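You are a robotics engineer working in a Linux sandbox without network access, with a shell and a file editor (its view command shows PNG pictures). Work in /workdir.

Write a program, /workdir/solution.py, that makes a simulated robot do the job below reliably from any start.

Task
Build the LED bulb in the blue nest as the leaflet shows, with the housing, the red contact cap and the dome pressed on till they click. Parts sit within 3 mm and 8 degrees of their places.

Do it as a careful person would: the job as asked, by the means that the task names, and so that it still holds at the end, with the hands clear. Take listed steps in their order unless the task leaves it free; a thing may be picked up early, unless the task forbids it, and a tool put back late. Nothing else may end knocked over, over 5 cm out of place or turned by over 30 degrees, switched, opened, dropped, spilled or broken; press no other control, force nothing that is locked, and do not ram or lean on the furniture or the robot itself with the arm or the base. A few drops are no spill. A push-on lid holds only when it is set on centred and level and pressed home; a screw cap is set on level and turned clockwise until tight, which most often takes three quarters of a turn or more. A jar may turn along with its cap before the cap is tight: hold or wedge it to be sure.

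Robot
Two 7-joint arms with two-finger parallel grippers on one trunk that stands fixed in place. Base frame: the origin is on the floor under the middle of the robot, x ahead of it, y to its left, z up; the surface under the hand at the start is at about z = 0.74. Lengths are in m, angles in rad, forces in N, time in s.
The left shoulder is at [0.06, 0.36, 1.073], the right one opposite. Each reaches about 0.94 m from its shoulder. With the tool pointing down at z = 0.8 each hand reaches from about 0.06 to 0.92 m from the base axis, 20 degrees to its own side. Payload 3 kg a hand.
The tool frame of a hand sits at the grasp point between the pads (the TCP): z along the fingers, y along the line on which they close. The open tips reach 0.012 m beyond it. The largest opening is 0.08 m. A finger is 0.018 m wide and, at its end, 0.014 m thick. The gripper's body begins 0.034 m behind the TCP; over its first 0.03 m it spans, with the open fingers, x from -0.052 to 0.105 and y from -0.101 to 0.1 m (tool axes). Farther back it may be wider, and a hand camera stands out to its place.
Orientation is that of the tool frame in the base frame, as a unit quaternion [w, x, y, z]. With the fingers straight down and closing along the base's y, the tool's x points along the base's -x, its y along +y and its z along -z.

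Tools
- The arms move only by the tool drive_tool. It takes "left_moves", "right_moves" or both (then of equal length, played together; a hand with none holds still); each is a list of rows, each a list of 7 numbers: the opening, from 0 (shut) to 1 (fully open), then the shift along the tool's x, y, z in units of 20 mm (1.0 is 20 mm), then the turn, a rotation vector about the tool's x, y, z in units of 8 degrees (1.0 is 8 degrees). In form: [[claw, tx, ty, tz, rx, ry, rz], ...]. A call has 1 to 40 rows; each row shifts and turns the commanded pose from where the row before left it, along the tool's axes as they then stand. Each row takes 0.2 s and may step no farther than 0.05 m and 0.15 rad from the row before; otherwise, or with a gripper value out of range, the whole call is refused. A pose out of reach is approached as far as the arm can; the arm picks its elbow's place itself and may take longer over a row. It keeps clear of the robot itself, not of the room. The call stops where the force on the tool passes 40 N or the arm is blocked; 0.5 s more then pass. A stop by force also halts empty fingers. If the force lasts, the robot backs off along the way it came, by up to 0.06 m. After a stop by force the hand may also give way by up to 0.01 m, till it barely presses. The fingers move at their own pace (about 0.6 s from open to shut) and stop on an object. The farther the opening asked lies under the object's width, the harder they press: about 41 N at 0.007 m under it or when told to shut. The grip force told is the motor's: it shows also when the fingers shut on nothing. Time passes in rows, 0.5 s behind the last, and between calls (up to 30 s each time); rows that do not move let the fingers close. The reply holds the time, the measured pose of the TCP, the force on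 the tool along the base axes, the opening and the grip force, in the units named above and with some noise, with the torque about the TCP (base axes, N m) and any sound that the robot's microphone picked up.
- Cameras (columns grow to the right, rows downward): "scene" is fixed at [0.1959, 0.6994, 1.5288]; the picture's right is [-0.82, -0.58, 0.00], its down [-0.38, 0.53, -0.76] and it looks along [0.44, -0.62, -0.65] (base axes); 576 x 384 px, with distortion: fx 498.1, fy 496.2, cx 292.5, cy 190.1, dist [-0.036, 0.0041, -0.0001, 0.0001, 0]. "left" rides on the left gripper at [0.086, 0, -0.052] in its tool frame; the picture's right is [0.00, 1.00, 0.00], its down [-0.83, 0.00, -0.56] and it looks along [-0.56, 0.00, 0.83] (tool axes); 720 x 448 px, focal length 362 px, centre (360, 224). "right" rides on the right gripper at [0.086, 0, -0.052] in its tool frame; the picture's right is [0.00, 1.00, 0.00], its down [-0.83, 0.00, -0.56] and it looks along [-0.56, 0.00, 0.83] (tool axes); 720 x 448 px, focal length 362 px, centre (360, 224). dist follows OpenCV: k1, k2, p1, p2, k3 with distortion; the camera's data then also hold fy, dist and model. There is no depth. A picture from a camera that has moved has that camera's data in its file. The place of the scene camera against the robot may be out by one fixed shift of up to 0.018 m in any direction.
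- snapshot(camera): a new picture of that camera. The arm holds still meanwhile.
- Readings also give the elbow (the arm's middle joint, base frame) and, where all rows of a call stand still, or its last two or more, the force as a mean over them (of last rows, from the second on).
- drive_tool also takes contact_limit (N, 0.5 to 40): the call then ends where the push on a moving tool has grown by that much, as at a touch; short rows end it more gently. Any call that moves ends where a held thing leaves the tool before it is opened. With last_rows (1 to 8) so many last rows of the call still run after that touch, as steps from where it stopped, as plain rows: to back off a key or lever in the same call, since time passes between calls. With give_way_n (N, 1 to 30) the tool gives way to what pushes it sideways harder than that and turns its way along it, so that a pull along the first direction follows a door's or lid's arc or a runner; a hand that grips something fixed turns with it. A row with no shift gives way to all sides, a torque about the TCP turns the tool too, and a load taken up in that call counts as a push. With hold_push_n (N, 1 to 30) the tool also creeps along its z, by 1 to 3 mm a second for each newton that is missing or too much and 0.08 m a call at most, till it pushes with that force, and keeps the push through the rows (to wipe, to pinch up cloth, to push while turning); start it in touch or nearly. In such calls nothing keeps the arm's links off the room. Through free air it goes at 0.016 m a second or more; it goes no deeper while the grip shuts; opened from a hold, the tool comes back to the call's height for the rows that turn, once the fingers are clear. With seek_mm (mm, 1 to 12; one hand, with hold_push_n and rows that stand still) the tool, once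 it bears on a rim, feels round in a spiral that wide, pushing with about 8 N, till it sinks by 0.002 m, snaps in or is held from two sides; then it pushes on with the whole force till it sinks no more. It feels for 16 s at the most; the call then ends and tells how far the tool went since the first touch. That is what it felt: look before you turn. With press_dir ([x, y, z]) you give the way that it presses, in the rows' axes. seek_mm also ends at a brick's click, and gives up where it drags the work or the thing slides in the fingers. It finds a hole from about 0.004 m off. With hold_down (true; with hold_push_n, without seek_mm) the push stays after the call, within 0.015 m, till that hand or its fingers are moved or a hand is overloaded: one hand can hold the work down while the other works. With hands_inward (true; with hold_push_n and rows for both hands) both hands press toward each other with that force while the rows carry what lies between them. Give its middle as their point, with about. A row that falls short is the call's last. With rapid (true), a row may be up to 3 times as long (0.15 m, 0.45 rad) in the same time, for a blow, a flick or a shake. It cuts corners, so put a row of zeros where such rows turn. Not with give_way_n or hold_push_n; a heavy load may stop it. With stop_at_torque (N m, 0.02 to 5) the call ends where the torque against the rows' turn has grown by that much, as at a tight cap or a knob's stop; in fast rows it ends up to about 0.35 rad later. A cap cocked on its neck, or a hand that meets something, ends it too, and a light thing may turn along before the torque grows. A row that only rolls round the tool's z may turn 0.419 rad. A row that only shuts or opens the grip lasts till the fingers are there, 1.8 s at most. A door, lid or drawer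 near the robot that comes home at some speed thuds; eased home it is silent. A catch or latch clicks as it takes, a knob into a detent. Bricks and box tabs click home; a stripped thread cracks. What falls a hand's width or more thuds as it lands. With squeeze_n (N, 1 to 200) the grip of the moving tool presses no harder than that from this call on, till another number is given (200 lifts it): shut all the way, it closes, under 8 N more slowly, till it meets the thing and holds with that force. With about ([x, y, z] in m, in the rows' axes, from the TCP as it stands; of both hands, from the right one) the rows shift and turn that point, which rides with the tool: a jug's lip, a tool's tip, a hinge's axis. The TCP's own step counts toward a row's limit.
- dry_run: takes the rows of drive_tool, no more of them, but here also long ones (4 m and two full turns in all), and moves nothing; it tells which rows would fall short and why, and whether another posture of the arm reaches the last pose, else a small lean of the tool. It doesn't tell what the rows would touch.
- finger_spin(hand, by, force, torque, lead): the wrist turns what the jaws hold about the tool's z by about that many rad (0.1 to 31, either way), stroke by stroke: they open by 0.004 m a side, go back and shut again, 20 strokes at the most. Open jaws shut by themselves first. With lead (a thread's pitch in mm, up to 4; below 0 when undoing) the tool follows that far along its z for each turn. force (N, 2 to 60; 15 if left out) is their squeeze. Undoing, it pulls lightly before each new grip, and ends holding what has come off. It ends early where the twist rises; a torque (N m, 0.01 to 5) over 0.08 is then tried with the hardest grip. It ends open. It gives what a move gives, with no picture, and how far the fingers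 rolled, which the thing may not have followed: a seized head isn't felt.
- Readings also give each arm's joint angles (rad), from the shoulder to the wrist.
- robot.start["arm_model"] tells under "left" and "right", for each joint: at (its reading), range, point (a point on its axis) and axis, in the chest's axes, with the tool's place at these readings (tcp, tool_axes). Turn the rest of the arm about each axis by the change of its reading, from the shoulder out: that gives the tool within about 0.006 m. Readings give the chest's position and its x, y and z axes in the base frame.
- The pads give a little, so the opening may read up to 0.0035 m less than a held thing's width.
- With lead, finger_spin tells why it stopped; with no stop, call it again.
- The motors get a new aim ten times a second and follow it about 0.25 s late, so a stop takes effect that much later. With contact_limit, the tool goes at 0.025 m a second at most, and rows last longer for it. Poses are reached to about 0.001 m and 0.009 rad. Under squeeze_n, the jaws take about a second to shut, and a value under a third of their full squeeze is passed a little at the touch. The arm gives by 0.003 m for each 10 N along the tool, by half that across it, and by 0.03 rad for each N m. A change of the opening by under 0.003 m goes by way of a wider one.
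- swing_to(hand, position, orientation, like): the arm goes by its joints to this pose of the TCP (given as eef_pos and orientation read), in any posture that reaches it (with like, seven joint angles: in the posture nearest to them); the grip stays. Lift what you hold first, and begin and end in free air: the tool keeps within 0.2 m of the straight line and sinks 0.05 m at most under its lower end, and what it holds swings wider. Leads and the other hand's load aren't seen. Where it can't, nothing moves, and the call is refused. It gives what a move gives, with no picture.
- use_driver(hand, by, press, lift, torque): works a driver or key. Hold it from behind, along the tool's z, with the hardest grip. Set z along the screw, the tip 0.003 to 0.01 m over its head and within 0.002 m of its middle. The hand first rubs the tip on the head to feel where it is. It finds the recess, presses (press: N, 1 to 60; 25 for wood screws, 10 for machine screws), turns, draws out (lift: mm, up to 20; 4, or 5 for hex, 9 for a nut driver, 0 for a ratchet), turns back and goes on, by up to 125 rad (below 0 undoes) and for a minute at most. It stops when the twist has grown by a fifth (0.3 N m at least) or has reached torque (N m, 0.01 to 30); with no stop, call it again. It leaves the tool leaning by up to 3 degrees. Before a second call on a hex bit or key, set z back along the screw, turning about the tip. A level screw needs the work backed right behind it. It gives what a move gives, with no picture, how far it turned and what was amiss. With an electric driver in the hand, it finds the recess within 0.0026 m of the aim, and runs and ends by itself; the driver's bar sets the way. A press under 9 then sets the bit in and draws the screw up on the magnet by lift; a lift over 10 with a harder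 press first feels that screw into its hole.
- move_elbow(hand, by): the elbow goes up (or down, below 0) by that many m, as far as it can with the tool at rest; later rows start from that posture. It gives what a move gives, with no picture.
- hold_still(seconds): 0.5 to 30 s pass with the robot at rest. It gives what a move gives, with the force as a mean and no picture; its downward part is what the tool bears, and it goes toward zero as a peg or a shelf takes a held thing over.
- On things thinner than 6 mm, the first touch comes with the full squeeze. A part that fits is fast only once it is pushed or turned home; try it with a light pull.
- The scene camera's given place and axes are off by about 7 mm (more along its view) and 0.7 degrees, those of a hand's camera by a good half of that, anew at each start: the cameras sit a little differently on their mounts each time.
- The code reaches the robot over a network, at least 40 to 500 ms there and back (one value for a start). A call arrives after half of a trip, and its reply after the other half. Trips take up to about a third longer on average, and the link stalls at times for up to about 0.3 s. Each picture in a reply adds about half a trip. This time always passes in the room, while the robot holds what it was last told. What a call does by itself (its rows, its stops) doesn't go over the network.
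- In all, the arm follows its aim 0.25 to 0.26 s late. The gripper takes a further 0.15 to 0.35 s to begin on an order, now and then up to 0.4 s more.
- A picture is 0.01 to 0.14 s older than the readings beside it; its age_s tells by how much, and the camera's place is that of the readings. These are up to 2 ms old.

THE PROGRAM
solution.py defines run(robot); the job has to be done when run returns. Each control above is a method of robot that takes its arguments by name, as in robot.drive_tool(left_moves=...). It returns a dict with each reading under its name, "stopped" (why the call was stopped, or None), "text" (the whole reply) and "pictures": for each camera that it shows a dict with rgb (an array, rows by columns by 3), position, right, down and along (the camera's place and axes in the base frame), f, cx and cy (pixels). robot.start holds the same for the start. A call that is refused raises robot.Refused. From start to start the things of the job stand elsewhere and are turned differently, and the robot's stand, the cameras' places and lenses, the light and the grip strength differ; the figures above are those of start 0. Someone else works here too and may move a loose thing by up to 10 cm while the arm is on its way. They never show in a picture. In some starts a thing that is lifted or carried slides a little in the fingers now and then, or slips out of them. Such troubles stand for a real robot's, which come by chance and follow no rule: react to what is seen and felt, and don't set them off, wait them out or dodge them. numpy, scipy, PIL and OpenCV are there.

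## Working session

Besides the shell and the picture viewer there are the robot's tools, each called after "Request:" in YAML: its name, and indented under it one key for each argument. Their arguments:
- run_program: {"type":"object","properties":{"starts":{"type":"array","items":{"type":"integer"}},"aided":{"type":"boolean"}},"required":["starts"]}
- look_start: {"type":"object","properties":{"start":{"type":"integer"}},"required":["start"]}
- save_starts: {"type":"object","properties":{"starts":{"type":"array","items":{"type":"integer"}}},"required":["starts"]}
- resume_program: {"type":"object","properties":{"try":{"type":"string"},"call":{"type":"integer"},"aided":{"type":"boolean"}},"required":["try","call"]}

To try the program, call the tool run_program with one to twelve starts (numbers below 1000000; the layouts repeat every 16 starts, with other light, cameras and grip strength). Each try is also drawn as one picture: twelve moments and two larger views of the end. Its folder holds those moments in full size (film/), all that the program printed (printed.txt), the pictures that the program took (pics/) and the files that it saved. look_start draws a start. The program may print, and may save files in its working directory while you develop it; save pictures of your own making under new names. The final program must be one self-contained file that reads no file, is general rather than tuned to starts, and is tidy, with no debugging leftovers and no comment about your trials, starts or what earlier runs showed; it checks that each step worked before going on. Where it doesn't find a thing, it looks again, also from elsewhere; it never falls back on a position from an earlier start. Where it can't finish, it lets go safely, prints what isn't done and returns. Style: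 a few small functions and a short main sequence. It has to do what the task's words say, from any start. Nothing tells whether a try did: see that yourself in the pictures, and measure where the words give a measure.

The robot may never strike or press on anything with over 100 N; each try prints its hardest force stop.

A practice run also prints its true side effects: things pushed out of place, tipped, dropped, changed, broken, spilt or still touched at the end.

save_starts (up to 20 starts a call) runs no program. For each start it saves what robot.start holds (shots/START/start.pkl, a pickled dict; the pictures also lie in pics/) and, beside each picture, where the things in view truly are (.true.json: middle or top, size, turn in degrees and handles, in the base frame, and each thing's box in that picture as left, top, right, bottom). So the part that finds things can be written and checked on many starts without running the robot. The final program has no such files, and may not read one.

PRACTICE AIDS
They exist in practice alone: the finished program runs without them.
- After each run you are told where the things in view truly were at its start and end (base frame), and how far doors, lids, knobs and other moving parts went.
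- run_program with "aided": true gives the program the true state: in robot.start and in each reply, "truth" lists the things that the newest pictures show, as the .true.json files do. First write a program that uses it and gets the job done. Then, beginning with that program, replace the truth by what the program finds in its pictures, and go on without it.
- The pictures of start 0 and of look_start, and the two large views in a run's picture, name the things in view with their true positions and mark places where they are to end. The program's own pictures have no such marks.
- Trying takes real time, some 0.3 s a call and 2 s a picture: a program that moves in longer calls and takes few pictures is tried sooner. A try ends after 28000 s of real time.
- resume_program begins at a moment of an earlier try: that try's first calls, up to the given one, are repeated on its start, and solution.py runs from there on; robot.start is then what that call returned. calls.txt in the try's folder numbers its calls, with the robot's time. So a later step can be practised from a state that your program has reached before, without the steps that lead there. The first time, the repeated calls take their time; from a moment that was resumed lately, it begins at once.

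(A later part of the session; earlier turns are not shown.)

```bash
cd /workdir; cat src/a_base.py
```

```text
"""Builds the LED bulb in the blue nest, in the leaflet's order.

The nest and all parts are bodies of revolution. They are located by fitting their outlines to the
edges in the hand cameras' pictures, after both cameras have been calibrated on the nest. Poses are
4 x 4 matrices; a part's frame has its origin at its foot and z along its axis.
"""
from collections import namedtuple
from functools import cached_property, lru_cache

import cv2
import numpy as np
from numpy.linalg import inv, norm
from scipy.spatial.transform import Rotation

MM, DEG = 1e-3, np.pi / 180
UP = np.array([0.0, 0.0, 1.0])
TABLE = 0.7403
SHOULDER = np.array([0.06, 0.36, 1.073])


class Trouble(Exception):
    """An attempt did not work out."""


# ---------------------------------------------------------------------------------------- frames

def shift(x=0.0, y=0.0, z=0.0):
    pose = np.eye(4)
    pose[:3, 3] = x, y, z
    return pose


def turn(x=0.0, y=0.0, z=0.0):
    pose = np.eye(4)
    pose[:3, :3] = Rotation.from_rotvec([x, y, z]).as_matrix()
    return pose


def apply(pose, points):
    return np.asarray(points) @ pose[:3, :3].T + pose[:3, 3]


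def rotation_vector(start, end):
    """The turn from start to end, in start's axes."""
    return Rotation.from_matrix(start[:3, :3].T @ end[:3, :3]).as_rotvec()


def between(start, end, share):
    pose = start @ turn(*rotation_vector(start, end) * share)
    pose[:3, 3] += (end[:3, 3] - start[:3, 3]) * share
    return pose


def standing(point, axis=UP):
    """The frame at point whose z is axis and whose y is level."""
    return shift(*point) @ turn(z=np.arctan2(axis[1], axis[0])) @ turn(y=np.arccos(np.clip(axis[2], -1, 1)))


def tilt(pose):
    return np.arccos(np.clip(pose[2, 2], -1, 1))


def grid(*axes):
    return np.stack(np.meshgrid(*axes, indexing="ij"), -1).reshape(-1, len(axes))


DOWN = turn(y=np.pi)
CAMERA_MOUNT = shift(0.086, 0, -0.052) @ turn(y=-34 * DEG) @ turn(z=90 * DEG)


# ----------------------------------------------------------------------------------------- parts

class Part:
    """A body of revolution; lengths are given in mm.

    profile: (radius, height) corners, counter-clockwise; a third entry marks a visible crease.
    seat: height of its foot over the table in the finished bulb.
    mouth: height of its foot over the table when it first meets the part it goes on.
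    width: diameter where it is held.
    holds: pairs of the height at which the pads bear and how far the fingertips go past that; the best first.
    goes_on, lines_up_with: the parts on whose axes it is entered and brought home.
    """

    def __init__(self, name, profile, seat=0, mouth=0, width=0, holds=(), goes_on=None, lines_up_with=None,
                 clicks=False, tint=None):
        self.name, self.clicks, self.tint, self.goes_on, self.lines_up_with = name, clicks, tint, goes_on, lines_up_with
        self.profile = np.array([corner[:2] for corner in profile]) * MM
        self.creases = np.array([len(corner) > 2 for corner in profile])
        self.seat, self.mouth, self.width, self.holds = seat * MM, mouth * MM, width * MM, np.array(holds) * MM
        self.radius, self.height = self.profile.max(0)
        self.middle = UP * self.height / 2

    @cached_property
    def surface(self):
        """Points all over the part."""
        ends = zip(self.profile, np.roll(self.profile, -1, 0))
        rings = np.vstack([np.linspace(a, b, 1 + int(norm(b - a) / 0.005), endpoint=False) for a, b in ends])
        return np.vstack([ring_points(r, z, circle(max(r, MM), 0.004)) for r, z in rings])


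def circle(radius, spacing):
    """Angles that divide a circle into arcs about that long."""
    return np.linspace(0, 2 * np.pi, 2 * int(np.pi * radius / spacing + 1), endpoint=False)


def ring_points(r, z, angle):
    return np.stack(np.broadcast_arrays(r * np.cos(angle), r * np.sin(angle), z), -1)


C = "crease"
NEST = Part("nest", [(0, 10), (24, 10, C), (24, 30, C), (23, 31, C), (15, 31, C), (13.5, 29.5, C), (13.5, 21),
                     (5, 14), (0, 14)])
SHELL = Part("screw shell", [(0, 0), (4.5, 0), (4.9, 2.3), (12, 7.2), (13.1, 9.7), (13, 22.6), (13.1, 26, C),
                             (11.7, 26, C), (11.7, 9), (0, 9)],
             14, 24, 26, [(22.5, 4), (24.5, 2.5)], NEST, NEST)
HOUSING = Part("housing", [(0, 0), (10.4, 0), (11.5, 1.3), (11.5, 9), (13.5, 9), (14.4, 14.3), (17.2, 21.2),
                           (21.9, 27.6), (26.6, 34.2), (26.6, 42.2, C), (24.9, 42.2), (24.9, 47), (24.3, 48.2),
                           (22.9, 48.2, C), (22.9, 42.2), (19, 42.2, C), (9.5, 18), (9.5, 2), (0, 2)],
               31, 40, 53, [(38, 9), (38, 4)], SHELL, NEST, clicks=True)
DRIVER = Part("driver", [(0, 0), (8, 0), (9.2, 1.5), (9.2, 22.4, C), (4.2, 22.4), (4.2, 66.2), (2.9, 68),
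                         (0, 68)],
              33, 52, 8.4, [(58, 9), (58, 2.5)], HOUSING, HOUSING, tint="yellow")
SINK = Part("heat sink", [(8.8, 0, C), (21.1, 0, C), (22, 0.9, C), (22.1, 13, C), (7, 13, C), (7, 15.6), (5.8, 17),
                          (4.7, 17, C), (4.7, 6)],
            73, 101, 44, [(10.5, 3), (11.5, 2.5)], DRIVER, HOUSING)
BOARD = Part("diode board", [(7.3, 0, C), (21, 0), (21, 1.6, C), (10, 1.6, C), (10, 8.9, C), (7.3, 8.9, C)],
             86, 90, 20, [(6, 3), (7.5, 2.5)], SINK, SINK)
CAP = Part("contact cap", [(0, 7), (4.3, 7), (4.3, 1), (5.3, 0, C), (9, 0, C), (9, 10, C), (8, 11, C), (0, 11)],
           95, 101, 18, [(6.5, 4), (7.5, 2.5)], BOARD, BOARD, clicks=True, tint="red")
DOME = Part("dome", [(0, 39.5), (18, 32), (25.2, 14), (25.2, 0, C), (26.8, 0, C), (27.4, 7)]
            + [(27.6 * np.cos(a), 14.3 + 27.4 * np.sin(a)) for a in np.linspace(0, np.pi / 2, 9)],
            73, 79, 55, [(14.3, 12.5), (14.3, 5)], HOUSING, NEST, clicks=True)
STEPS = (SHELL, HOUSING, DRIVER, SINK, BOARD, CAP, DOME)


@lru_cache(None)
def section(part, stack):
    """Where the part, and the stack that it sits in, is solid: cells of 0.1 mm by height (+ 0.1 m) and radius."""
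    solid = np.zeros((2400, 300), np.uint8)
    for other in {part, *stack}:
        corners = (other.profile + [0, other.seat - part.seat + 0.1]) * 1e4
        cv2.fillPoly(solid, [corners.round().astype(np.int32)], 1)
    return cv2.erode(solid, np.ones((3, 3), np.uint8), borderValue=1) > 0


@lru_cache(4096)
def outline_from(part, stack, distance, elevation, spacing):
    """Points and tangents of the creases and silhouettes that show from an eye in the part's x-z plane."""
    eye = np.array([distance * np.cos(elevation), 0, distance * np.sin(elevation) + part.height / 2])
    sides = np.roll(part.profile, -1, 0) - part.profile
    points, tangents = [], []
    for (r, z), crease, before, (dr, dz) in zip(part.profile, part.creases, np.roll(sides, 1, 0), sides):
        if r > MM:
            angle = circle(r, spacing)
            out, above = eye[0] * np.cos(angle) - r, eye[2] - z
            brow = (out * dz - above * dr) * (out * before[1] - above * before[0]) < 0
            angle = angle[crease | (brow & (before[0] * dz > before[1] * dr))]
            points.append(ring_points(r, z, angle))
            tangents.append(ring_points(1, 0, angle + np.pi / 2))
        grazing = dz * r + dr * (eye[2] - z)
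        if dz > 0 and abs(grazing) < dz * eye[0]:
            count = round(np.hypot(dr, dz) / spacing)
            along = (np.arange(count) + 0.5) / max(count, 1)
            for angle in np.arccos(grazing / (dz * eye[0])) * np.array([1, -1]):
                points.append(ring_points(r + along * dr, z + along * dz, angle))
                tangents.append(ring_points(dr + 0 * along, dz, angle) / np.hypot(dr, dz))
    points, tangents = np.vstack(points), np.vstack(tangents)
    sight = (eye - points) / norm(eye - points, axis=1)[:, None]
    rays = points[:, None] + sight[:, None] * np.arange(0.7 * MM, 0.07, 0.6 * MM)[:, None]
    rows = np.clip((rays[..., 2] + 0.1) * 1e4 + 0.5, 0, 2399).astype(int)
    columns = np.clip(np.hypot(rays[..., 0], rays[..., 1]) * 1e4 + 0.5, 0, 299).astype(int)
    shows = ~section(part, stack)[rows, columns].any(1)
    return points[shows], tangents[shows]


def outline(part, eye, stack=(), spacing=1.2 * MM):
    """The same for an eye anywhere in the part's frame; wide spacings take rounder viewpoints."""
    x, y, z = eye - part.middle
    step = spacing / MM * 1.2 * DEG
    distance = 1.25 ** round(np.log(norm([x, y, z])) / np.log(1.25))
    elevation = round(np.arctan2(z, np.hypot(x, y)) / step) * step
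    points, tangents = outline_from(part, stack, distance, elevation, spacing)
    heading = turn(z=np.arctan2(y, x))
    return apply(heading, points), apply(heading, tangents)


# ------------------------------------------------------------------------------------------ hand

def hand_boxes(opening, closing_to=None):
    """The hand as boxes in the tool frame: rows of x from, x to, |y| from, |y| to, z from, z to."""
    outer = opening / 2
    inner = outer if closing_to is None else closing_to / 2
    return np.array([(-0.009, 0.009, inner, outer + 0.014, -0.008, 0.012),            # fingertips
                     (-0.0105, 0.0105, inner + 0.007, outer + 0.020, -0.017, -0.008),  # fingers
                     (-0.0105, 0.0105, inner + 0.012, outer + 0.027, -0.036, -0.017),
                     (-0.026, 0.026, -1, 0.102, -0.10, -0.030),                        # body
                     (-0.054, 0.0, -1, 0.020, -0.10, -0.046),
                     (0.0, 0.120, -1, 0.020, -0.10, -0.040),                           # camera
                     (-0.070, 0.070, -1, 0.100, -0.16, -0.100)])                       # wrist


@lru_cache(None)
def hand_points(opening):
    """Points all over the front and back of the hand's boxes."""
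    half = np.vstack([grid(*(np.linspace(a, b, 2 + int((b - a) / 0.02)) for a, b in ((x0, x1), (max(y0, 0), y1))), z)
                      for x0, x1, y0, y1, *z in hand_boxes(opening)])
    return np.vstack([half, half * [1, -1, 1]])


def clearance(tool, points, boxes):
    """The least sideways room, up to 6 mm, between the points and the hand as it comes in along its z."""
    x, y, z = apply(inv(tool), points).T
    x0, x1, y0, y1, _, front = boxes.T[..., None]
    gaps = np.max([x0 - x, x - x1, y0 - abs(y), abs(y) - y1], axis=0)
    return gaps[z < front + 0.6 * MM].min(initial=6 * MM)


class Arm:
    """One arm with its gripper and camera.

    aim is the pose that would bring the tool to where it was last sent; load is the part in the
    fingers and held its pose in the tool frame.
    """

    def __init__(self, robot, side):
        self.robot, self.side = robot, side
        self.sign = 1 if side == "left" else -1
        self.shoulder = SHOULDER * [1, self.sign, 1]
        self.parking = shift(0.47, 0.44 * self.sign, 1.05) @ turn(z=-45 * DEG * self.sign) @ turn(y=-10 * DEG) @ DOWN
        self.mount = CAMERA_MOUNT
        self.read(robot.start)
        self.aim, self.claw, self.clicked, self.load, self.held = self.pose, 1.0, False, None, None

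    def read(self, reply):
        w, x, y, z = reply[f"{self.side}_orientation"]
        self.pose = shift(*reply[f"{self.side}_eef_pos"]) @ turn(*Rotation.from_quat([x, y, z, w]).as_rotvec())
        self.opening, self.force = reply[f"{self.side}_grip_width"], np.array(reply[f"{self.side}_force"])

    def bearing(self, point):
        return np.arctan2(*(point - self.shoulder)[1::-1])

    def twist(self, tool):
        """How far the hand is turned from facing away from the shoulder; the wrist goes farther inward than outward."""
        yaw = np.arctan2(-tool[1, 0] - tool[0, 1], tool[1, 1] - tool[0, 0]) - self.bearing(tool[:3, 3])
        return (yaw + (180 + 45 * self.sign) * DEG) % (2 * np.pi) - (180 + 45 * self.sign) * DEG

    def strain(self, tool):
        """How awkward a tool pose is for this arm: about 0 when easy, infinite when out of reach."""
        x, y, z = apply(inv(tool), self.shoulder)
        stretch, twist = np.hypot(np.hypot(x, y) - 0.088, z + 0.207), self.twist(tool)
        if stretch > 0.712 or not -195 * DEG < twist * self.sign < 110 * DEG:
            return np.inf
        return twist ** 2 + 100 * max(0, stretch - 0.67) + 20 * max(0, -self.sign * tool[1, 3])

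    def coordinates(self, tool):
        """A tool pose as its place, its lean about x and y, and its heading within the wrist's range."""
        heading = self.bearing(tool[:3, 3]) + self.twist(tool)
        return np.r_[tool[:3, 3], rotation_vector(np.eye(4), tool @ DOWN @ turn(z=-heading))[:2], heading]

    def way(self, start, goal, step, sweep):
        """Poses from start to goal, at most step and sweep apart."""
        a, b = self.coordinates(start), self.coordinates(goal)
        count = int(max(norm(b[:3] - a[:3]) / step, (norm(b[3:5] - a[3:5]) + abs(b[5] - a[5])) / sweep)) + 1
        return [shift(*c[:3]) @ turn(*c[3:5]) @ turn(z=c[5]) @ DOWN for c in np.linspace(a, b, count + 1)]

    def rows(self, path, sweep=0.14):
        """Rows for a path of (pose, longest step) legs."""
        poses = [self.aim]
        for goal, step in path:
            poses += self.way(poses[-1], goal, step, sweep)[1:]
        return [[self.claw, *((inv(a) @ b)[:3, 3] / 0.02).tolist(), *(rotation_vector(a, b) / (8 * DEG)).tolist()]
                for a, b in zip(poses, poses[1:])]

    def reaches(self, *poses):
        rows = self.rows([(pose, 0.2) for pose in poses], sweep=0.5)
        return "every row is in reach" in self.robot.dry_run(**{f"{self.side}_moves": rows[:40]})["text"]

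    def drive(self, rows, **options):
        """Plays the rows; returns why they were stopped, if they were."""
        reply = self.robot.drive_tool(**{f"{self.side}_moves": rows}, **options)
        self.read(reply)
        self.aim = self.pose
        self.clicked |= any(line.startswith("heard") and ("snap" in line or "click" in line)
                            for line in reply["text"].splitlines())
        if self.load and self.opening < self.load.width - 0.005:
            part, self.load = self.load, None
            raise Trouble(f"the {part.name} has slipped out of the fingers")
        return reply["stopped"]

    def follow(self, *path, **options):
        """Drives along the path; tells whether it got through without a stop."""
        rows, stopped = self.rows(path), None
        while rows and not stopped:
            rows, stopped = rows[40:], self.drive(rows[:40], **options)
        goal = path[-1][0]
        arrived = not stopped and norm((self.pose - goal)[:3, 3]) < 0.006 and norm(rotation_vector(self.pose, goal)) < 0.04
        self.aim = between(goal, self.pose, 0.5) if arrived else self.pose
        return arrived

    def seek(self):
        """Feels round on a rim for the place where the load sinks in."""
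        self.drive([[self.claw, 0, 0, 0, 0, 0, 0]] * 2, hold_push_n=8, seek_mm=3, press_dir=(-self.pose[2, :3]).tolist())

    def steer(self, goal):
        """Feels its way to a pose close by, till the tool stands on it to within the joints' resolution."""
        for _ in range(3):
            if not self.follow((goal, 4 * MM), contact_limit=5) or norm((self.pose - goal)[:2, 3]) < 0.6 * MM:
                break

    def set_opening(self, width):
        self.claw = float(np.clip(width / 0.08, 0, 1))
        self.read(self.robot.drive_tool(**{f"{self.side}_moves": [[self.claw, 0, 0, 0, 0, 0, 0]]}))

    def let_go(self, width):
        """Opens that far and backs off till the fingers are clear of the load."""
        depth = 0.012 - apply(self.held, self.load.surface)[:, 2].min()
        self.load = None
        self.set_opening(width)
        self.follow((self.aim @ shift(z=-depth - 0.005), 0.005))

    def raise_elbow(self):
        self.read(self.robot.move_elbow(hand=self.side, by=0.1))
        self.aim = self.pose

    def rest(self):
        self.read(self.robot.hold_still(seconds=0.5))

    def look(self):
        self.rest()
        return View(self, self.robot.snapshot(camera=self.side)["pictures"][self.side])


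# -------------------------------------------------------------------------------------- pictures

class View:
    """A hand camera's picture and where it was taken."""

    def __init__(self, arm, picture):
        self.arm, self.tool, self.opening = arm, arm.pose, arm.opening
        self.image = cv2.GaussianBlur(picture["rgb"].astype(np.float32), (0, 0), 0.7)
        self.focal, self.centre = picture["f"], np.array([picture["cx"], picture["cy"]]) - 0.5

    @property
    def camera(self):
        return self.tool @ self.arm.mount

    def project(self, points):
        """Pixels of points that are given in the camera's frame."""
        return points[..., :2] / np.maximum(points[..., 2:], 0.01) * self.focal + self.centre

    def pixels(self, points):
        return self.project(apply(inv(self.camera), points))

    def cells(self, pixels):
        """Rows and columns of pixels; those outside the picture land on its rim."""
        return tuple(np.clip(pixels[..., 1 - i] + 0.5, 0, self.image.shape[i] - 1).astype(int) for i in (0, 1))

    def sample(self, layer, points):
        """A layer's values at these points, and whether the points are in sight."""
        cells = self.cells(self.pixels(points))
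        return layer[cells], self.unblocked[cells]

    @cached_property
    def unblocked(self):
        """The pixels that lie off the picture's rim and well clear of the fingers."""
        free = np.zeros(self.image.shape[:2], np.uint8)
        free[3:-3, 3:-3] = 1
        for box in hand_boxes(self.opening)[:3] + np.array([-1, 1, -1, 1, -1, 1]) * 0.005:
            for side in (1, -1):
                corners = apply(inv(self.arm.mount), grid(box[:2], side * box[2:4], box[4:]))
                cv2.fillConvexPoly(free, cv2.convexHull(self.project(corners).astype(np.int32)), 0)
        return free > 0

    @cached_property
    def colours(self):
        r, g, b = np.moveaxis(self.image, 2, 0)
        return {"mat": (r < 0.74 * g) & (b < g), "blue": (b > 1.15 * g) & (b > 1.25 * r + 3),
                "red": (r > 1.45 * g) & (g < 1.5 * b + 10), "yellow": (r > 0.85 * g) & (b < 0.6 * g)}

    @cached_property
    def evidence(self):
        """Per edge direction and pixel: above 0 near such an edge, below 0 elsewhere."""
        gx, gy = (cv2.Sobel(self.image, -1, *order) / 8 for order in ((1, 0), (0, 1)))
        tensor = (gx * gx - gy * gy + 2j * gx * gy).sum(2)
        size, angle = np.sqrt(abs(tensor)), np.angle(tensor) / 2
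        v, u = np.indices(size.shape, np.float32)
        ahead, behind = (cv2.remap(size, u + s * np.cos(angle), v + s * np.sin(angle), cv2.INTER_LINEAR)
                         for s in (1, -1))
        edge = edge_weight(size) * (size >= np.maximum(ahead, behind))
        slack = 1.3 * MM * self.focal / (self.camera[2, 3] - TABLE)
        disc = cv2.getStructuringElement(cv2.MORPH_ELLIPSE, (2 * round(slack) + 1,) * 2)
        layers = []
        for direction in np.arange(8) * np.pi / 8:
            layer = (edge * np.clip(3 * np.cos(2 * (angle - direction)) - 1.6, 0, 1)).astype(np.float32)
            layers.append((cv2.GaussianBlur(cv2.dilate(layer, disc), (0, 0), 0.6 * slack) - 0.3) * self.unblocked)
        return (np.array(layers) * 127).astype(np.int8)

    def votes(self, part, pose, shifts, stack):
        """The evidence for the part at this pose, after each of the shifts."""
        placed = inv(self.camera) @ pose
        points, _, normals = self.outline(part, placed, stack, 2.5 * MM)
        moved = apply(placed, points) + (shifts @ self.camera[:3, :3])[:, None]
        directions = np.round(np.arctan2(normals[:, 1], normals[:, 0]) * 8 / np.pi).astype(int) % 8
        return self.evidence[(directions, *self.cells(self.project(moved)))].sum(1)

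    def outline(self, part, placed, stack=(), spacing=1.2 * MM):
        """Points of a part's outline that the fingers don't hide, with their pixels and the normals there.

        placed is the part's pose in the camera's frame.
        """
        points, tangents = outline(part, inv(placed)[:3, 3], stack, spacing)
        pixels = self.project(apply(placed, points))
        along = self.project(apply(placed, points + 1e-4 * tangents)) - pixels
        normals = along[:, ::-1] * [-1, 1] / (norm(along, axis=1)[:, None] + 1e-12)
        keep = (pixels > 4).all(1) & (pixels < np.array(self.image.shape[1::-1]) - 5).all(1)
        keep &= ~self.behind_fingers(apply(self.arm.mount @ placed, points))
        return points[keep], pixels[keep], normals[keep]

    def behind_fingers(self, points):
        """For points in the tool frame."""
        eye = self.arm.mount[:3, 3]
        mirror = np.where(points[:, 1:2] < 0, [1, -1, 1], 1)
        boxes = hand_boxes(self.opening)[:3, None] + np.array([-1, 1, -1, 1, -1, 1]) * MM
        eye, sight = eye * mirror, (points - eye) * mirror + 1e-12
        low, high = (boxes[..., 0::2] - eye) / sight, (boxes[..., 1::2] - eye) / sight
        enter, leave = np.minimum(low, high).max(2), np.maximum(low, high).min(2)
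        return ((enter < leave) & (enter < 1)).any(0)

    def nearest_edges(self, pixels, normals, reach):
        """How far along each normal an edge of that direction lies, and how clear it is (0 to 1)."""
        offsets = np.arange(-reach - 1, reach + 1.01, 0.25)
        line = pixels[:, None] + offsets[:, None] * normals[:, None]
        along = normals[:, None, ::-1] * [1, -1]
        strips = [cv2.remap(self.image, (line + side * along).astype(np.float32), None, cv2.INTER_CUBIC)
                  for side in (-1, 0, 1)]
        middle = sum(strips) / 3
        across = norm(middle[:, 4:] - middle[:, :-4], axis=2)
        slant = norm(strips[2] - strips[0], axis=2)[:, 3:-3] / 2
        before, here, after = across[:, :-2], across[:, 1:-1], across[:, 2:]
        offsets = offsets[3:-3]
        peaks = (here >= before) & (here > after) & (slant < 0.5 * here)
        merit = peaks * np.sqrt(here) * np.exp(-(offsets / reach) ** 2)
        best = np.arange(len(pixels)), merit.argmax(1)
        bend = np.minimum(before[best] - 2 * here[best] + after[best], -1e-6)
        fine = np.clip((before[best] - after[best]) / bend / 8, -0.25, 0.25)
        return offsets[best[1]] + fine, edge_weight(here[best]) * peaks[best]


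def edge_weight(contrast):
    return np.clip((contrast - 3) / 7, 0, 1)


# --------------------------------------------------------------------------------------- fitting

def least_squares(residuals, x, spread, scale, rounds=2):
    """Robust Gauss-Newton steps from x; spread tells how far from 0 each unknown may be expected."""
    for _ in range(rounds):
        error = residuals(x)
        slopes = np.array([(residuals(x + 1e-6 * unit) - error) / 1e-6 for unit in np.eye(len(x))])
        weights = 1 / (1 + (error / scale) ** 2)
        prior = 4 / np.square(spread)
        x = x - np.linalg.solve(slopes * weights @ slopes.T + np.diag(prior), slopes @ (weights * error) + prior * x)
    return x


def fit_edges(part, views, placed, x, spread, reaches, stack=()):
    """Adjusts x till the part, at placed(x, view) in each camera's frame, lies on the pictures' edges.

    reaches tells, round by round, how far from the outline (in m) edges are looked for.
    """
    for reach in reaches:
        matches = []
        for view in views:
            pose = placed(x, view)
            points, pixels, normals = view.outline(part, pose, stack)
            if len(points):
                span = max(1.5, reach * view.focal / norm(pose[:3, 3]))
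                offsets, weights = view.nearest_edges(pixels, normals, span)
                matches.append((view, points, normals, (pixels * normals).sum(1) + offsets, weights, span))
        if matches:
            scale = np.concatenate([np.full(len(m[1]), m[5] / 3) for m in matches])
            x = least_squares(lambda x: np.concatenate(
                [weights * ((view.project(apply(placed(x, view), points)) * normals).sum(1) - target)
                 for view, points, normals, target, weights, _ in matches]), x, spread, scale)
    return x


def refine(part, pose, views, stack=(), spread=(0.02, 0.02, 0.02, 0.5, 0.5), restarts=3):
    """The pose near the given one that fits the pictures best; nudged restarts get it off neighbouring edges."""
    middle = shift(*part.middle)

    def moved(x):
        return pose @ middle @ shift(*x[:3]) @ turn(*x[3:]) @ inv(middle)

    def fit(x, reaches):
        x = fit_edges(part, views, lambda x, view: inv(view.camera) @ moved(x), x, spread, np.array(reaches) * MM, stack)
        return merit(part, moved(x), views, stack) - np.sum((x / spread) ** 2), x

    best, x = fit(np.zeros(5), (2.5, 2, 1.4, 0.9, 0.5))
    for _ in range(restarts):
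        nudges = np.vstack([np.eye(5)[:3], -np.eye(5)[:3]]) * 1.8 * MM
        score, other = max((fit(x + nudge, (1.5, 1.2, 0.8, 0.5)) for nudge in nudges), key=lambda entry: entry[0])
        if score < best + 2:
            break
        best, x = score, other
    return moved(x)


def support(part, pose, views, stack=()):
    """For each point of the part's outlines in these views: how well an edge bears it out (0 to 1)."""
    borne = [np.zeros(0)]
    for view in views:
        points, pixels, normals = view.outline(part, inv(view.camera) @ pose, stack)
        if len(points):
            offsets, weights = view.nearest_edges(pixels, normals, 1.5)
            borne.append(weights * np.exp(-(offsets / 1.2) ** 4))
    return np.concatenate(borne)


def merit(part, pose, views, stack=()):
    return (support(part, pose, views, stack) - 0.45).sum()


def match(part, pose, views, stack=()):
    """The share of the outline that the pictures bear out."""
    borne = support(part, pose, views, stack)
    return borne.sum() / max(len(borne), 30)


def likeness(part, pose, views):
    """The match, marked down if the part's colour is missing."""
    if part.tint:
        shown, seen = np.hstack([view.sample(view.colours[part.tint], apply(pose, part.surface)) for view in views])
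        if (shown & seen).sum() < 0.15 * seen.sum():
            return match(part, pose, views) - 0.3
    return match(part, pose, views)


def search(part, views, spots, axes, stack=()):
    """The best pose of the part that has one of these axes, and its lowest point level with one of these spots."""
    _, tiles = np.unique(np.floor(spots[:, :2] / 0.045), axis=0, return_inverse=True)
    found = []
    for tile in range(tiles.max() + 1):
        near = spots[tiles == tile]
        middle = near.mean(0)
        seeing = [view for view in views if view.sample(view.unblocked, near)[1].any()]
        for axis in axes:
            pose = shift(*middle) @ resting(part, axis)
            votes = sum((view.votes(part, pose, near - middle, stack) for view in seeing), np.zeros(len(near)))
            found.append((votes.max(), shift(*near[votes.argmax()] - middle) @ pose))
    poses = [refine(part, pose, views, stack, restarts=0) for _, pose in sorted(found, key=lambda entry: -entry[0])[:8]]
    return refine(part, max(poses, key=lambda pose: merit(part, pose, views, stack)), views, stack)


def resting(part, axis):
    """The pose with this axis that has the part's middle over the origin and its lowest point at height 0."""
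    pose = standing([0, 0, 0], axis) @ shift(*-part.middle)
    return shift(z=-apply(pose, part.surface)[:, 2].min()) @ pose


def directions(step):
    """Unit vectors all round, about step apart."""
    return np.vstack([ring_points(np.sin(lean), np.cos(lean), circle(np.sin(lean), step))
                      for lean in np.arange(0, np.pi + 0.01, step)])
```

```bash
cd /workdir; cat src/b_floor.py
```

```text
# ----------------------------------------------------------------------------- map of the table

CELL = 0.003
MAP_X, MAP_Y = np.arange(0.28, 1.16, CELL), np.arange(-0.70, 0.80, CELL)
CELLS = grid(MAP_X, MAP_Y)
BLOCKS = ((0.070, 0.100, 0.010), (0.070, 0.270, 0.010), (0.064, 0.210, 0.019))
SURVEY = ((0.46, 0.36), (0.68, 0.38), (0.66, 0.15), (0.46, 0.12))
CLOSE_UPS = ((-80, 0, 0.02, 0), (0, 15, -0.04, -0.08), (0, 15, -0.04, 0.08), (80, 0, 0.02, 0))


def cells_under(points):
    return tuple(np.clip((points[:, i] - axis[0]) / CELL + 0.5, 0, len(axis) - 1).astype(int)
                 for i, axis in enumerate((MAP_X, MAP_Y)))


def colour_map(views, colour, height):
    """For each cell at that height over the table, the share of the views that show the colour there."""
    points = np.c_[CELLS, np.full(len(CELLS), TABLE + height)]
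    shown, seen = np.array([view.sample(view.colours[colour], points) for view in views]).swapaxes(0, 1)
    share = np.where(seen.any(0), (shown & seen).sum(0) / np.maximum(seen.sum(0), 1), np.nan)
    return share.reshape(len(MAP_X), len(MAP_Y)).astype(np.float32)


def find_block(layer, depth, width, yaws, band=0.012):
    """The pose on the table of the rectangle with the most of the layer in it and the least around it."""
    half = int(np.hypot(depth, width) / 2 / CELL) + 6
    near = grid(*[np.arange(-half, half + 1) * CELL] * 2, [0])
    best = -np.inf, None
    for yaw in yaws:
        beyond = (abs(apply(turn(z=-yaw), near)[:, :2]) - [depth / 2, width / 2]).max(1)
        inside, around = np.clip(0.5 - beyond / CELL, 0, 1), np.clip(0.5 + (band - beyond) / CELL, 0, 1)
        kernel = inside / inside.sum() - (around - inside) / (around - inside).sum()
        score = cv2.filter2D(layer, -1, kernel.reshape(2 * half + 1, -1), borderType=cv2.BORDER_CONSTANT)
        if score.max() > best[0]:
            best = score.max(), shift(*CELLS[score.argmax()], TABLE) @ turn(z=yaw)
    return best


def find_nest(views):
    """The nest's rough pose: the blue block that both arms can reach."""
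    reachable = np.hypot(CELLS[:, 0], abs(CELLS[:, 1]) + SHOULDER[1]) < 1.05
    blue = np.nan_to_num(colour_map(views, "blue", 0.02)) * reachable.reshape(len(MAP_X), -1)
    score, nest = find_block(blue, 0.043, 0.043, [0])
    if score < 0.3:
        raise Trouble("the nest is not in sight")
    return nest


def calibrate(arm, views, nest):
    """Fits the camera's mount and the nest's place to views of the nest; returns the nest's pose."""
    def placed(x, view):
        return inv(view.tool @ CAMERA_MOUNT @ shift(*x[:3]) @ turn(*x[3:6])) @ shift(*x[6:]) @ nest

    near, middle, seen = np.arange(-0.021, 0.022, 0.002), UP * 0.025, {}
    for view in views:
        if view.sample(view.unblocked, apply(nest, NEST.surface))[1].mean() > 0.5:
            pose = search(NEST, [view], apply(nest, grid(near, near, [-0.008, -0.004, 0, 0.004, 0.008])), [UP])
            if match(NEST, pose, [view]) > 0.6:
                seen[view] = view.pixels(apply(pose, middle))
    spread = np.array([0.005] * 3 + [0.008] * 3 + [0.02, 0.02, 0.0005])
    if not all(view in seen for view in views[-len(CLOSE_UPS):]):
        raise Trouble("the nest is not clearly in sight")
    x = least_squares(lambda x: np.concatenate([view.project(apply(placed(x, view), middle)) - pixel
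                                                for view, pixel in seen.items()]), np.zeros(9), spread, 4, rounds=5)
    x = fit_edges(NEST, seen, placed, x, spread, np.array([2, 1.5, 1, 0.7, 0.5, 0.5]) * MM)
    arm.mount = CAMERA_MOUNT @ shift(*x[:3]) @ turn(*x[3:6])
    return shift(*x[6:]) @ nest


def viewing(point, yaw, pitch, distance):
    """The tool pose whose camera faces the point; pitch leans the view towards the horizontal."""
    return shift(*point) @ turn(z=yaw) @ turn(y=-pitch) @ DOWN @ shift(-0.086, 0, 0.052) @ shift(
        *-distance * CAMERA_MOUNT[:3, 2])


def grow(cells, by):
    return cv2.dilate(cells.astype(np.uint8), np.ones((2 * round(by / CELL) + 1,) * 2, np.uint8)) > 0


def covered_cells(views):
    """The cells of the mat that small or flat things cover, and those that bulky things cover."""
    mat = colour_map(views, "mat", 0) > 0.4
    _, patches, sizes, _ = cv2.connectedComponentsWithStats((~grow(~mat, 0.009)).astype(np.uint8))
    hull = cv2.convexHull(cv2.findNonZero(np.uint8(patches == 1 + sizes[1:, cv2.CC_STAT_AREA].argmax())))
    covered = np.maximum.accumulate(cv2.fillConvexPoly(np.zeros(mat.shape, np.uint8), hull, 1) > 0) & ~mat
    bulky = grow(~grow(~covered, 0.051), 0.054)
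    return covered & ~bulky, bulky


def bulky_points(views, bulky):
    """Points on top of the bulky things: cards lean back from their front edge, the blue crate has upright walls."""
    behind = np.zeros(bulky.shape)
    for row in range(1, len(behind)):
        behind[row] = (behind[row - 1] + CELL) * bulky[row]
    heights = np.clip(0.015 + 1.9 * behind, 0.11 * grow(colour_map(views, "blue", 0.04) > 0.5, 0.02), 0.28)
    return np.c_[CELLS, TABLE + heights.ravel()][(bulky & (np.indices(bulky.shape) % 3 == 0).all(0)).ravel()]


def block_heights(views, nest, covered):
    """The height over the table, cell by cell, of the nest's plate and the two parts holders."""
    heights = np.zeros(covered.shape)
    near_nest = norm(CELLS - nest[:2, 3], axis=1).reshape(covered.shape) < 0.075
    for (depth, width, height), where in zip(BLOCKS, (near_nest, True, True)):
        layer = np.nan_to_num(1 - colour_map(views, "mat", height)) * (grow(covered, 0.021) & (heights == 0) & where)
        score, pose = find_block(layer, depth, width, np.arange(-90, 90, 3) * DEG)
        offsets = abs((CELLS - pose[:2, 3]) @ pose[:2, :2]) - [depth / 2, width / 2]
        heights[(offsets < MM).all(1).reshape(covered.shape) & (score > 0.4)] = height
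    return heights


def winners(candidates, least):
    """Of (score, part, pose) candidates, the best for each part and place."""
    found = {}
    for score, part, pose in sorted(candidates, key=lambda entry: -entry[0]):
        gaps = [norm(apply(pose, part.middle) - apply(found[other], other.middle)) for other in found]
        if score > least and part not in found and min(gaps, default=1) > 0.018:
            found[part] = pose
    return found


def find_parts(parts, views, covered, heights, known, doubted):
    """The poses of these parts: where they were known to be, else upright, else leaning or lying on the mat or a block.

    doubted lists pairs of a part and a pose at which a close look did not find it.
    """
    def rated(part, pose):
        doubts = sum(other is part and norm((pose - wrong)[:2, 3]) < 0.02 for other, wrong in doubted)
        return likeness(part, pose, views) - 0.08 * doubts, part, pose

    levels, low = np.c_[CELLS, TABLE + heights.ravel()], heights.ravel() == 0
    free = grow(covered, CELL).ravel() & (norm(abs(CELLS) - SHOULDER[:2], axis=1) < 0.92)
    candidates = [rated(part, refine(part, pose, views, restarts=0)) for part, pose in known.items()]
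    for axes, cells, lifts in (([UP, -UP], low, [0]), ([UP], ~low, [0, 0.005]),
                               (directions(18 * DEG), low, [0]), (directions(22.5 * DEG), ~low, [0])):
        for part in parts:
            sure = winners(candidates, 0.75)
            for other, pose in sure.items():
                cells = cells & (norm(CELLS - apply(pose, other.middle)[:2], axis=1) > other.radius + CELL)
            spots = (levels[cells & free, None] + np.outer(lifts, UP)).reshape(-1, 3)
            if part not in sure and len(spots):
                candidates.append(rated(part, search(part, views, spots, axes)))
    return winners(candidates, 0.55)
```

```bash
cd /workdir; cat src/c_bench.py
```

```text
# ----------------------------------------------------------------------------------------- bench

class Bench:
    """The two arms and what is known of the things on the table."""

    def __init__(self, robot):
        self.arms = Arm(robot, "left"), Arm(robot, "right")
        self.fixtures = np.zeros((0, 3))
        self.loose, self.built, self.doubted, self.tried = {}, {}, [], []

    def arm_near(self, pose):
        return self.arms[int(pose[1, 3] < 0)]

    def obstacles(self, without=None):
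        poses = {**self.loose, **self.built}
        return np.vstack([self.fixtures, *(apply(poses[part], part.surface) for part in poses if part is not without)])

    def relief(self, without=None):
        """Cell by cell, the height of the highest thing within 15 mm."""
        points, heights = self.obstacles(without), np.full((len(MAP_X), len(MAP_Y)), TABLE)
        np.maximum.at(heights, cells_under(points), points[:, 2])
        return cv2.dilate(heights, np.ones((11, 11)))

    def clear_height(self, arm, tools):
        """The height of the tool at which hand and load pass over everything in all these poses."""
        relief, points = self.relief(arm.load), hand_points(round(arm.opening, 3))
        if arm.load:
            points = np.vstack([points, apply(arm.held, arm.load.surface)])
        moved = [(apply(tool, points), tool[2, 3]) for tool in tools]
        return 0.015 + max((relief[cells_under(spots)] - spots[:, 2]).max() + z for spots, z in moved)

    def move(self, arm, goal):
        """Takes the tool up, across and down to goal."""
        height = self.clear_height(arm, arm.way(arm.aim, goal, 0.01, 0.08))
        up, over = (shift(z=max(0, height - pose[2, 3])) @ pose for pose in (arm.aim, goal))
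        if not arm.follow((up, 0.012), (over, 0.03 if arm.load else 0.048), (goal, 0.012)):
            raise Trouble(f"the {arm.side} hand does not get through")

    def park(self, but=None):
        for arm in self.arms:
            if arm is not but and norm((arm.pose - arm.parking)[:3, 3]) > 0.01:
                self.move(arm, arm.parking)
                arm.raise_elbow()

    def travel(self, arm, goal):
        self.park(but=arm)
        self.move(arm, goal)

    def look_at(self, arm, point, side, subject=None):
        """A close view of the point, from about that angle to the side of the arm's bearing."""
        others, tools = self.obstacles(subject) - point, []
        others = others[(others[:, 2] > 0) & (norm(others, axis=1) < 0.16)]
        for distance, share, pitch in grid((0.16, 0.2, 0.25, 0.3), (0, 0.5, 1, 1.5, 2), (-15, 0, 15, 25)):
            tool = viewing(point, arm.bearing(point) + side * share, pitch * DEG, distance)
            sight = (tool @ CAMERA_MOUNT)[:3, 2]
            hidden = subject and (norm(np.cross(others, sight), axis=1) < subject.radius).any()
            cost = 40 * distance + 2 * abs(share - 1) + abs(pitch) / 15 + (10 if hidden else 0)
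            tools += [(cost, tool)] if arm.strain(tool) < 10 else []
        for _, tool in sorted(tools, key=lambda entry: entry[0]):
            if tool[2, 3] > self.clear_height(arm, [tool]):
                self.travel(arm, tool)
                return arm.look()
        raise Trouble(f"the {arm.side} hand finds no place to look from")

    def survey_views(self, offset=0.0):
        """Pictures of the whole table by both hands."""
        views = []
        for arm in self.arms:
            for x, y in SURVEY:
                self.travel(arm, viewing((x - offset, (y + offset) * arm.sign, 1.10), 0, -20 * DEG, 0))
                views.append(arm.look())
        return views

    def calibrate(self, views):
        """Finds the nest and calibrates both cameras on it, from different sides and in different parts of the picture."""
        self.fixtures = bulky_points(views, covered_cells(views)[1])
        nest, found = find_nest(views), {}
        for arm in self.arms[::-1]:
            own = [view for view in views if view.arm is arm]
            for yaw, pitch, ahead, aside in CLOSE_UPS:
                heading = turn(z=arm.bearing(nest[:3, 3]) + yaw * DEG * arm.sign)
                tool = nest @ heading @ shift(ahead, aside * arm.sign, 0.105) @ turn(y=-pitch * DEG) @ DOWN
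                tool[2, 3] = max(tool[2, 3], self.clear_height(arm, [tool]))
                while arm.strain(tool) > 10:
                    tool = shift(*(arm.shoulder - tool[:3, 3]) * [0.02, 0.02, 0]) @ tool
                self.travel(arm, tool)
                own.append(arm.look())
            found[arm] = calibrate(arm, own, nest)
        self.built[NEST] = shift(*found[self.arm_near(nest)][:2, 3], TABLE)

    def survey(self, offset=0.0):
        """Maps the table and looks for all parts that are not yet built in."""
        views = self.survey_views(offset)
        if NEST not in self.built:
            self.calibrate(views)
        covered, bulky = covered_cells(views)
        heights = block_heights(views, self.built[NEST], covered)
        self.fixtures = np.vstack([bulky_points(views, bulky), np.c_[CELLS, TABLE + heights.ravel()][heights.ravel() > 0]])
        covered &= norm(CELLS - self.built[NEST][:2, 3], axis=1).reshape(covered.shape) > NEST.radius + CELL
        parts = [part for part in STEPS if part not in self.built]
        self.loose = find_parts(parts, views, covered, heights, self.loose, self.doubted)


# ---------------------------------------------------------------------------------------- grasps

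Grasp = namedtuple("Grasp", "cost arm tool opening over_nest")


def holds(part):
    """Ways to hold the part across its axis: a cost, the hand's lean from the axis, and the part's pose in the hand."""
    for rank, (height, depth) in enumerate(part.holds):
        for skew in np.arange(-130, 131, 10) * DEG:
            tool = shift(z=height) @ turn(y=skew) @ DOWN @ shift(z=depth - 0.012)
            if clearance(tool, part.surface, hand_boxes(part.width + 2 * MM)) > 0:
                yield 2 * rank + abs(skew) / (5 * DEG), skew, inv(tool)


def room(part, tool, points, opening):
    """The sideways room for gripping or letting go of the part with the hand there; -1 if it meets the table."""
    if apply(tool, hand_points(opening))[:, 2].min() < TABLE + 0.8 * MM:
        return -1
    return clearance(tool, points[norm(points - tool[:3, 3], axis=1) < 0.2], hand_boxes(opening, part.width))


def plan_seating(bench, arm, part, held, short=0.0):
    """The cost of the best way to seat the part (or to stop that short of it), and the tool's pose for it."""
    home, points = bench.built[NEST] @ shift(z=part.seat + short), bench.obstacles(part)
    tools = [home @ turn(z=arm.bearing(home[:3, 3]) + yaw * DEG) @ inv(held) for yaw in range(-120, 121, 30)]
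    for tool in sorted(tools, key=arm.strain):
        if arm.strain(tool) < np.inf and room(part, tool, points, part.width + 0.008) > 2 * MM:
            return arm.strain(tool), tool
    return np.inf, None


def lean_left(skew):
    """How far from upright a part must be set down when the hand leans from its axis by skew."""
    return skew - np.clip(skew, -20 * DEG, 45 * DEG)


def grasps(bench, part, pose, points):
    """The grasps that keep clear of the points.

    over_nest is None where the part has to be set down and gripped anew before it can go in.
    """
    frame, found = standing(pose[:3, 3], pose[:3, 2]), []
    for cost, skew, held in holds(part):
        tools = [frame @ turn(z=spin * DEG) @ inv(held) for spin in range(0, 360, 15)]
        for arm in bench.arms:
            rooms = [(room(part, tool, points, part.width + 2 * gap), gap, tool) for tool in tools
                     if tool[2, 2] < -0.6 and arm.strain(tool) < 20 for gap in (0.008, 0.003)]
            rooms = [entry for entry in rooms if entry[0] > 1.5 * MM]
            if rooms:
                seating, over_nest = plan_seating(bench, arm, part, held)
                total = cost + seating if over_nest is not None else 50 + cost / 10 + abs(lean_left(skew)) / (5 * DEG)
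                found += [Grasp(total + arm.strain(tool) + (0.014 - space - gap) / MM + 5 * abs(tool[2, 1]),
                                arm, tool, part.width + 2 * gap, over_nest) for space, gap, tool in rooms]
    return found


def hemmed_in(bench, part):
    """Whether the bulb, as it grows, will take the good grasps on this part away."""
    nest, pose, points = bench.built[NEST], bench.loose[part], bench.obstacles(part)
    if norm((pose - nest)[:2, 3]) > 0.2:
        return False
    bulb = [apply(nest @ shift(z=other.seat), other.surface) for other in STEPS[:STEPS.index(part)]]
    now, later = (min((grasp.cost for grasp in grasps(bench, part, pose, cloud)), default=np.inf)
                  for cloud in (points, np.vstack([points, *bulb])))
    return later > now + 8


def plan_grasp(bench, part, pose):
    """The best grasp that the arm can carry out; one like an earlier try counts as worse."""
    def cost(grasp):
        return grasp.cost + 4 * sum(earlier.arm is grasp.arm and abs(earlier.tool - grasp.tool).max() < 0.2
                                    and norm((earlier.tool - grasp.tool)[:3, 3]) < 0.01 for earlier in bench.tried)

    for grasp in sorted(grasps(bench, part, pose, bench.obstacles(part)), key=cost)[:40]:
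        bench.park(but=grasp.arm)
        onward = [] if grasp.over_nest is None else [shift(z=0.04) @ grasp.over_nest, grasp.over_nest]
        if grasp.arm.reaches(grasp.tool @ shift(z=-0.05), grasp.tool, shift(z=0.08) @ grasp.tool, *onward):
            bench.tried.append(grasp)
            return grasp
    raise Trouble(f"there is no way to grip the {part.name}")


# ------------------------------------------------------------------------------ handling a part

def settled(part, pose, views):
    """The pose, put right if the part seems to stand flat on the mat, a block or a peg."""
    level = TABLE + min((0, 0.010, 0.015, 0.019), key=lambda level: abs(TABLE + level + 0.7 * MM - pose[2, 3]))
    if tilt(pose) < 8 * DEG and abs(pose[2, 3] - level) < 4 * MM:
        flat = refine(part, shift(*apply(pose, part.middle) - part.middle), views, spread=(0.02, 0.02, 0.02, 1e-5, 1e-5))
        if match(part, flat, views) > match(part, pose, views) - 0.08:
            return shift(*flat[:2, 3], level)
    return pose


def confirm(bench, part, pose, views):
    if likeness(part, pose, views) < 0.55:
        bench.doubted.append((part, bench.loose[part]))
        raise Trouble(f"the {part.name} is not where it was seen")


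def examine(bench, part):
    """Takes a close look at a loose part, from two sides unless it plainly stands upright; returns its pose."""
    pose = bench.loose[part]
    arm, middle = bench.arm_near(pose), apply(pose, part.middle)
    views = [bench.look_at(arm, middle, 40 * DEG * arm.sign, part)]
    fitted = refine(part, pose, views)
    if tilt(fitted) > 6 * DEG or match(part, fitted, views) < 0.77:
        views.append(bench.look_at(arm, middle, -40 * DEG * arm.sign, part))
        near = np.arange(-0.012, 0.013, 0.002)
        spots = grid(near, near, [0]) + [*middle[:2], max(TABLE, apply(pose, part.surface)[:, 2].min() - MM)]
        fitted = max(refine(part, pose, views), search(part, views, spots, directions(18 * DEG)),
                     key=lambda pose: merit(part, pose, views))
    confirm(bench, part, fitted, views)
    bench.loose[part] = settled(part, fitted, views)
    return bench.loose[part]


def squared(part, held):
    """The pose in the hand that the pads bring the part to: midway between them and parallel to them."""
    x, _, z = apply(held, part.middle)
    return shift(x, 0, z) @ turn(y=np.arctan2(held[0, 2], held[2, 2])) @ shift(*-part.middle)


def pick(bench, part):
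    """Grips the part; returns the arm that holds it."""
    pose = examine(bench, part)
    grasp = plan_grasp(bench, part, pose)
    arm, depth = grasp.arm, 0.012 - apply(inv(grasp.tool) @ pose, part.surface)[:, 2].min()
    arm.claw = grasp.opening / 0.08
    bench.travel(arm, grasp.tool @ shift(z=-max(0.03, depth + 0.012)))
    views = [arm.look()]
    seen = refine(part, pose, views, spread=(0.02, 0.02, 0.02, 0.003, 0.003))
    confirm(bench, part, seen, views)
    correction = shift(*apply(seen - pose, part.middle)[:2])
    pose, tool = correction @ pose, correction @ grasp.tool
    arm.follow((tool @ shift(z=-0.006), 0.004), contact_limit=4)
    arm.follow((tool, 0.002), contact_limit=4)
    if norm((arm.pose - tool)[:3, 3]) > 2.5 * MM:
        arm.follow((arm.aim @ shift(z=-depth), 0.005))
        raise Trouble(f"the fingers do not get round the {part.name}")
    arm.set_opening(0)
    arm.load, arm.held = part, squared(part, inv(arm.pose) @ pose)
    if not -0.004 < arm.opening - part.width < 0.002:
        arm.let_go(grasp.opening)
        raise Trouble(f"the {part.name} is not properly between the fingers")
    del bench.loose[part]
    return arm


def check_hold(arm):
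    """Looks at the load and notes where it now sits in the fingers."""
    part, views = arm.load, [arm.look()]
    poses = [refine(part, arm.pose @ arm.held, views, spread=(0.005, 0.001, 0.005, 0.002, 0.2))]
    if match(part, poses[0], views) < 0.7:
        near, grip = np.arange(-0.012, 0.0121, 0.001), shift(z=part.holds[0, 0])
        slides = grid(near, [0], near) @ arm.pose[:3, :3].T
        for pitch in np.arange(-30, 31, 6) * DEG:
            pose = arm.pose @ arm.held @ grip @ turn(y=pitch) @ inv(grip)
            pose = shift(*slides[views[0].votes(part, pose, slides, ()).argmax()]) @ pose
            poses.append(refine(part, pose, views, spread=(0.005, 0.001, 0.005, 0.002, 0.2), restarts=0))
    pose = max(poses, key=lambda pose: merit(part, pose, views) + 10 * (pose is poses[0]))
    if match(part, pose, views) > 0.5:
        arm.held = squared(part, inv(arm.pose) @ pose)


def set_down(bench, arm):
    """Stands the load on a free spot of the mat, as upright as the hand can."""
    part = arm.load
    free = cv2.distanceTransform(np.uint8(bench.relief(part) <= TABLE), cv2.DIST_L2, 3).ravel() * CELL
    free *= (CELLS[:, 0] > 0.42) & (norm(CELLS - bench.built[NEST][:2, 3], axis=1) > 0.15)
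    spot = CELLS[np.argmax(np.minimum(free, 0.07) - 0.15 * norm(CELLS - [0.5, 0], axis=1))]
    skew = np.arctan2(arm.held[0, 2], -arm.held[2, 2])
    pose = turn(z=arm.bearing(np.r_[spot, 0])) @ turn(y=-lean_left(skew))
    lowest = min(apply(pose, part.surface)[:, 2].min(),
                 apply(pose @ inv(arm.held), hand_points(part.width + 0.016))[:, 2].min())
    pose = shift(*spot, TABLE - lowest) @ pose
    bench.travel(arm, shift(z=0.012) @ pose @ inv(arm.held))
    arm.follow((shift(z=-MM) @ pose @ inv(arm.held), MM), contact_limit=3)
    bench.loose[part] = arm.pose @ arm.held
    arm.let_go(part.width + 0.016)


def on_axis(bench, part, height):
    """The point of a built-in part's axis at that height over the table."""
    foot, axis = bench.built[part][:3, 3], bench.built[part][:3, 2]
    return foot + axis * (TABLE + height - foot[2]) / axis[2]


def press_home(arm, goal, depth):
    """Feels its way down to the goal, moving aside where it is pushed aside; tells whether the load is home."""
    part = arm.load
    for force in (6, 6, 8, 12, 16, 20):
        arm.follow((shift(z=-force / 2 * MM) @ goal, MM), contact_limit=force)
        gap = (arm.pose - goal)[2, 3]
        if arm.clicked and part.clicks or gap < min(depth / 2, 3.5 * MM) and (force == 20 or not part.clicks):
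            return True
        arm.rest()
        push = arm.force * [1, 1, 0]
        if norm(push) > 0.8:
            aside = shift(*push / norm(push) * 0.7 * MM)
            goal = aside @ goal
            arm.follow((aside @ arm.aim, MM))
        elif gap > depth / 2 and force > 6:
            break
    return False


def insert(bench, arm):
    """Enters the load at the top of the stack and brings it home; tells whether the hold allowed that."""
    part = arm.load
    mouth, home = on_axis(bench, part.goes_on, part.mouth), on_axis(bench, part.lines_up_with, part.seat)
    above = max(other.seat + other.height for other in bench.built) + 0.008 - part.mouth

    def holding(point, rise):
        _, tool = plan_seating(bench, arm, part, arm.held, short=2 * MM)
        if tool is None:
            raise Trouble(f"the {part.name} needs a better grip")
        return shift(*point + UP * rise - (tool @ arm.held)[:3, 3]) @ tool

    bench.travel(arm, holding(mouth, above))
    for attempt in range(3):
        check_hold(arm)
        arm.clicked = False
        arm.steer(holding(mouth, 2.5 * MM))
        if attempt:
            arm.follow((holding(mouth, -2 * MM), MM), contact_limit=3)
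            arm.seek()
        elif arm.follow((holding(mouth, -2 * MM), MM), contact_limit=6):
            pass
        if press_home(arm, holding(home, 0), part.mouth - part.seat):
            arm.let_go(part.width + 0.008)
            return
        arm.follow((shift(z=(holding(mouth, above) - arm.pose)[2, 3]) @ arm.aim, 0.004))
    raise Trouble(f"the {part.name} does not go in")


def check_stack(bench, part, pressed):
    """Looks at the nest from two sides and notes whether the part sits in its place there, or loose on top."""
    nest, stack = bench.built[NEST], tuple(bench.built)
    arm = next((arm for arm in bench.arms if norm((arm.pose - nest)[:2, 3]) < 0.1), bench.arm_near(nest))
    views = [bench.look_at(arm, apply(nest, UP * (part.seat + part.height)), side * DEG) for side in (-40, 40)]
    near = np.arange(-0.004, 0.005, 0.002)
    spots = apply(nest, grid(near, near, np.arange(part.seat, part.mouth + 0.003, 0.002)))
    pose = search(part, views, spots, [UP], stack)
    if match(part, pose, views, stack) > 0.5:
        error = apply(inv(nest) @ pose, part.middle) - part.middle - UP * part.seat
        in_place = norm(error[:2]) < 3 * MM and error[2] < 2.7 * MM and tilt(pose) < 7 * DEG
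        if pressed if part.clicks else in_place:
            bench.built[part] = shift(z=-error[2]) @ pose
        else:
            bench.loose[part] = pose
    if part in bench.built and HOUSING in stack:
        pose = refine(HOUSING, bench.built[HOUSING], views, (*stack, part), spread=(0.001, 0.001, 0.001, 0.02, 0.02))
        bench.built[HOUSING] = shift(z=(bench.built[HOUSING] - pose)[2, 3]) @ pose


def fit(bench, part):
    """Picks the part, builds it in and checks it."""
    insert(bench, pick(bench, part))
    check_stack(bench, part, pressed=True)
    return part in bench.built


def make_way(bench, part):
    """Moves the part to a free spot if the bulb would get in the way of picking it."""
    if hemmed_in(bench, part):
        set_down(bench, pick(bench, part))
    return True


def persist(bench, action, part, attempts):
    """Repeats the action till it works, looking for the part anew after each mishap; tells whether it did."""
    for attempt in range(attempts):
        try:
            for arm in bench.arms:
                if arm.load:
                    set_down(bench, arm)
            if part not in bench.loose and attempt and action is fit:
                check_stack(bench, part, pressed=False)
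            if part not in bench.loose and part not in bench.built:
                bench.survey(offset=0.03 * (attempt % 3))
            if part in bench.built or part in bench.loose and action(bench, part):
                return True
        except Trouble as trouble:
            print(f"Trying again: {trouble}.")
            bench.loose.pop(part, None)
    return False


def run(robot):
    bench = Bench(robot)
    for part in STEPS:
        persist(bench, make_way, part, attempts=2)
    if not all(persist(bench, fit, part, attempts=8) for part in STEPS):
        print("Not done: " + ", ".join(part.name for part in STEPS if part not in bench.built) + " not built in.")
    bench.park()
```

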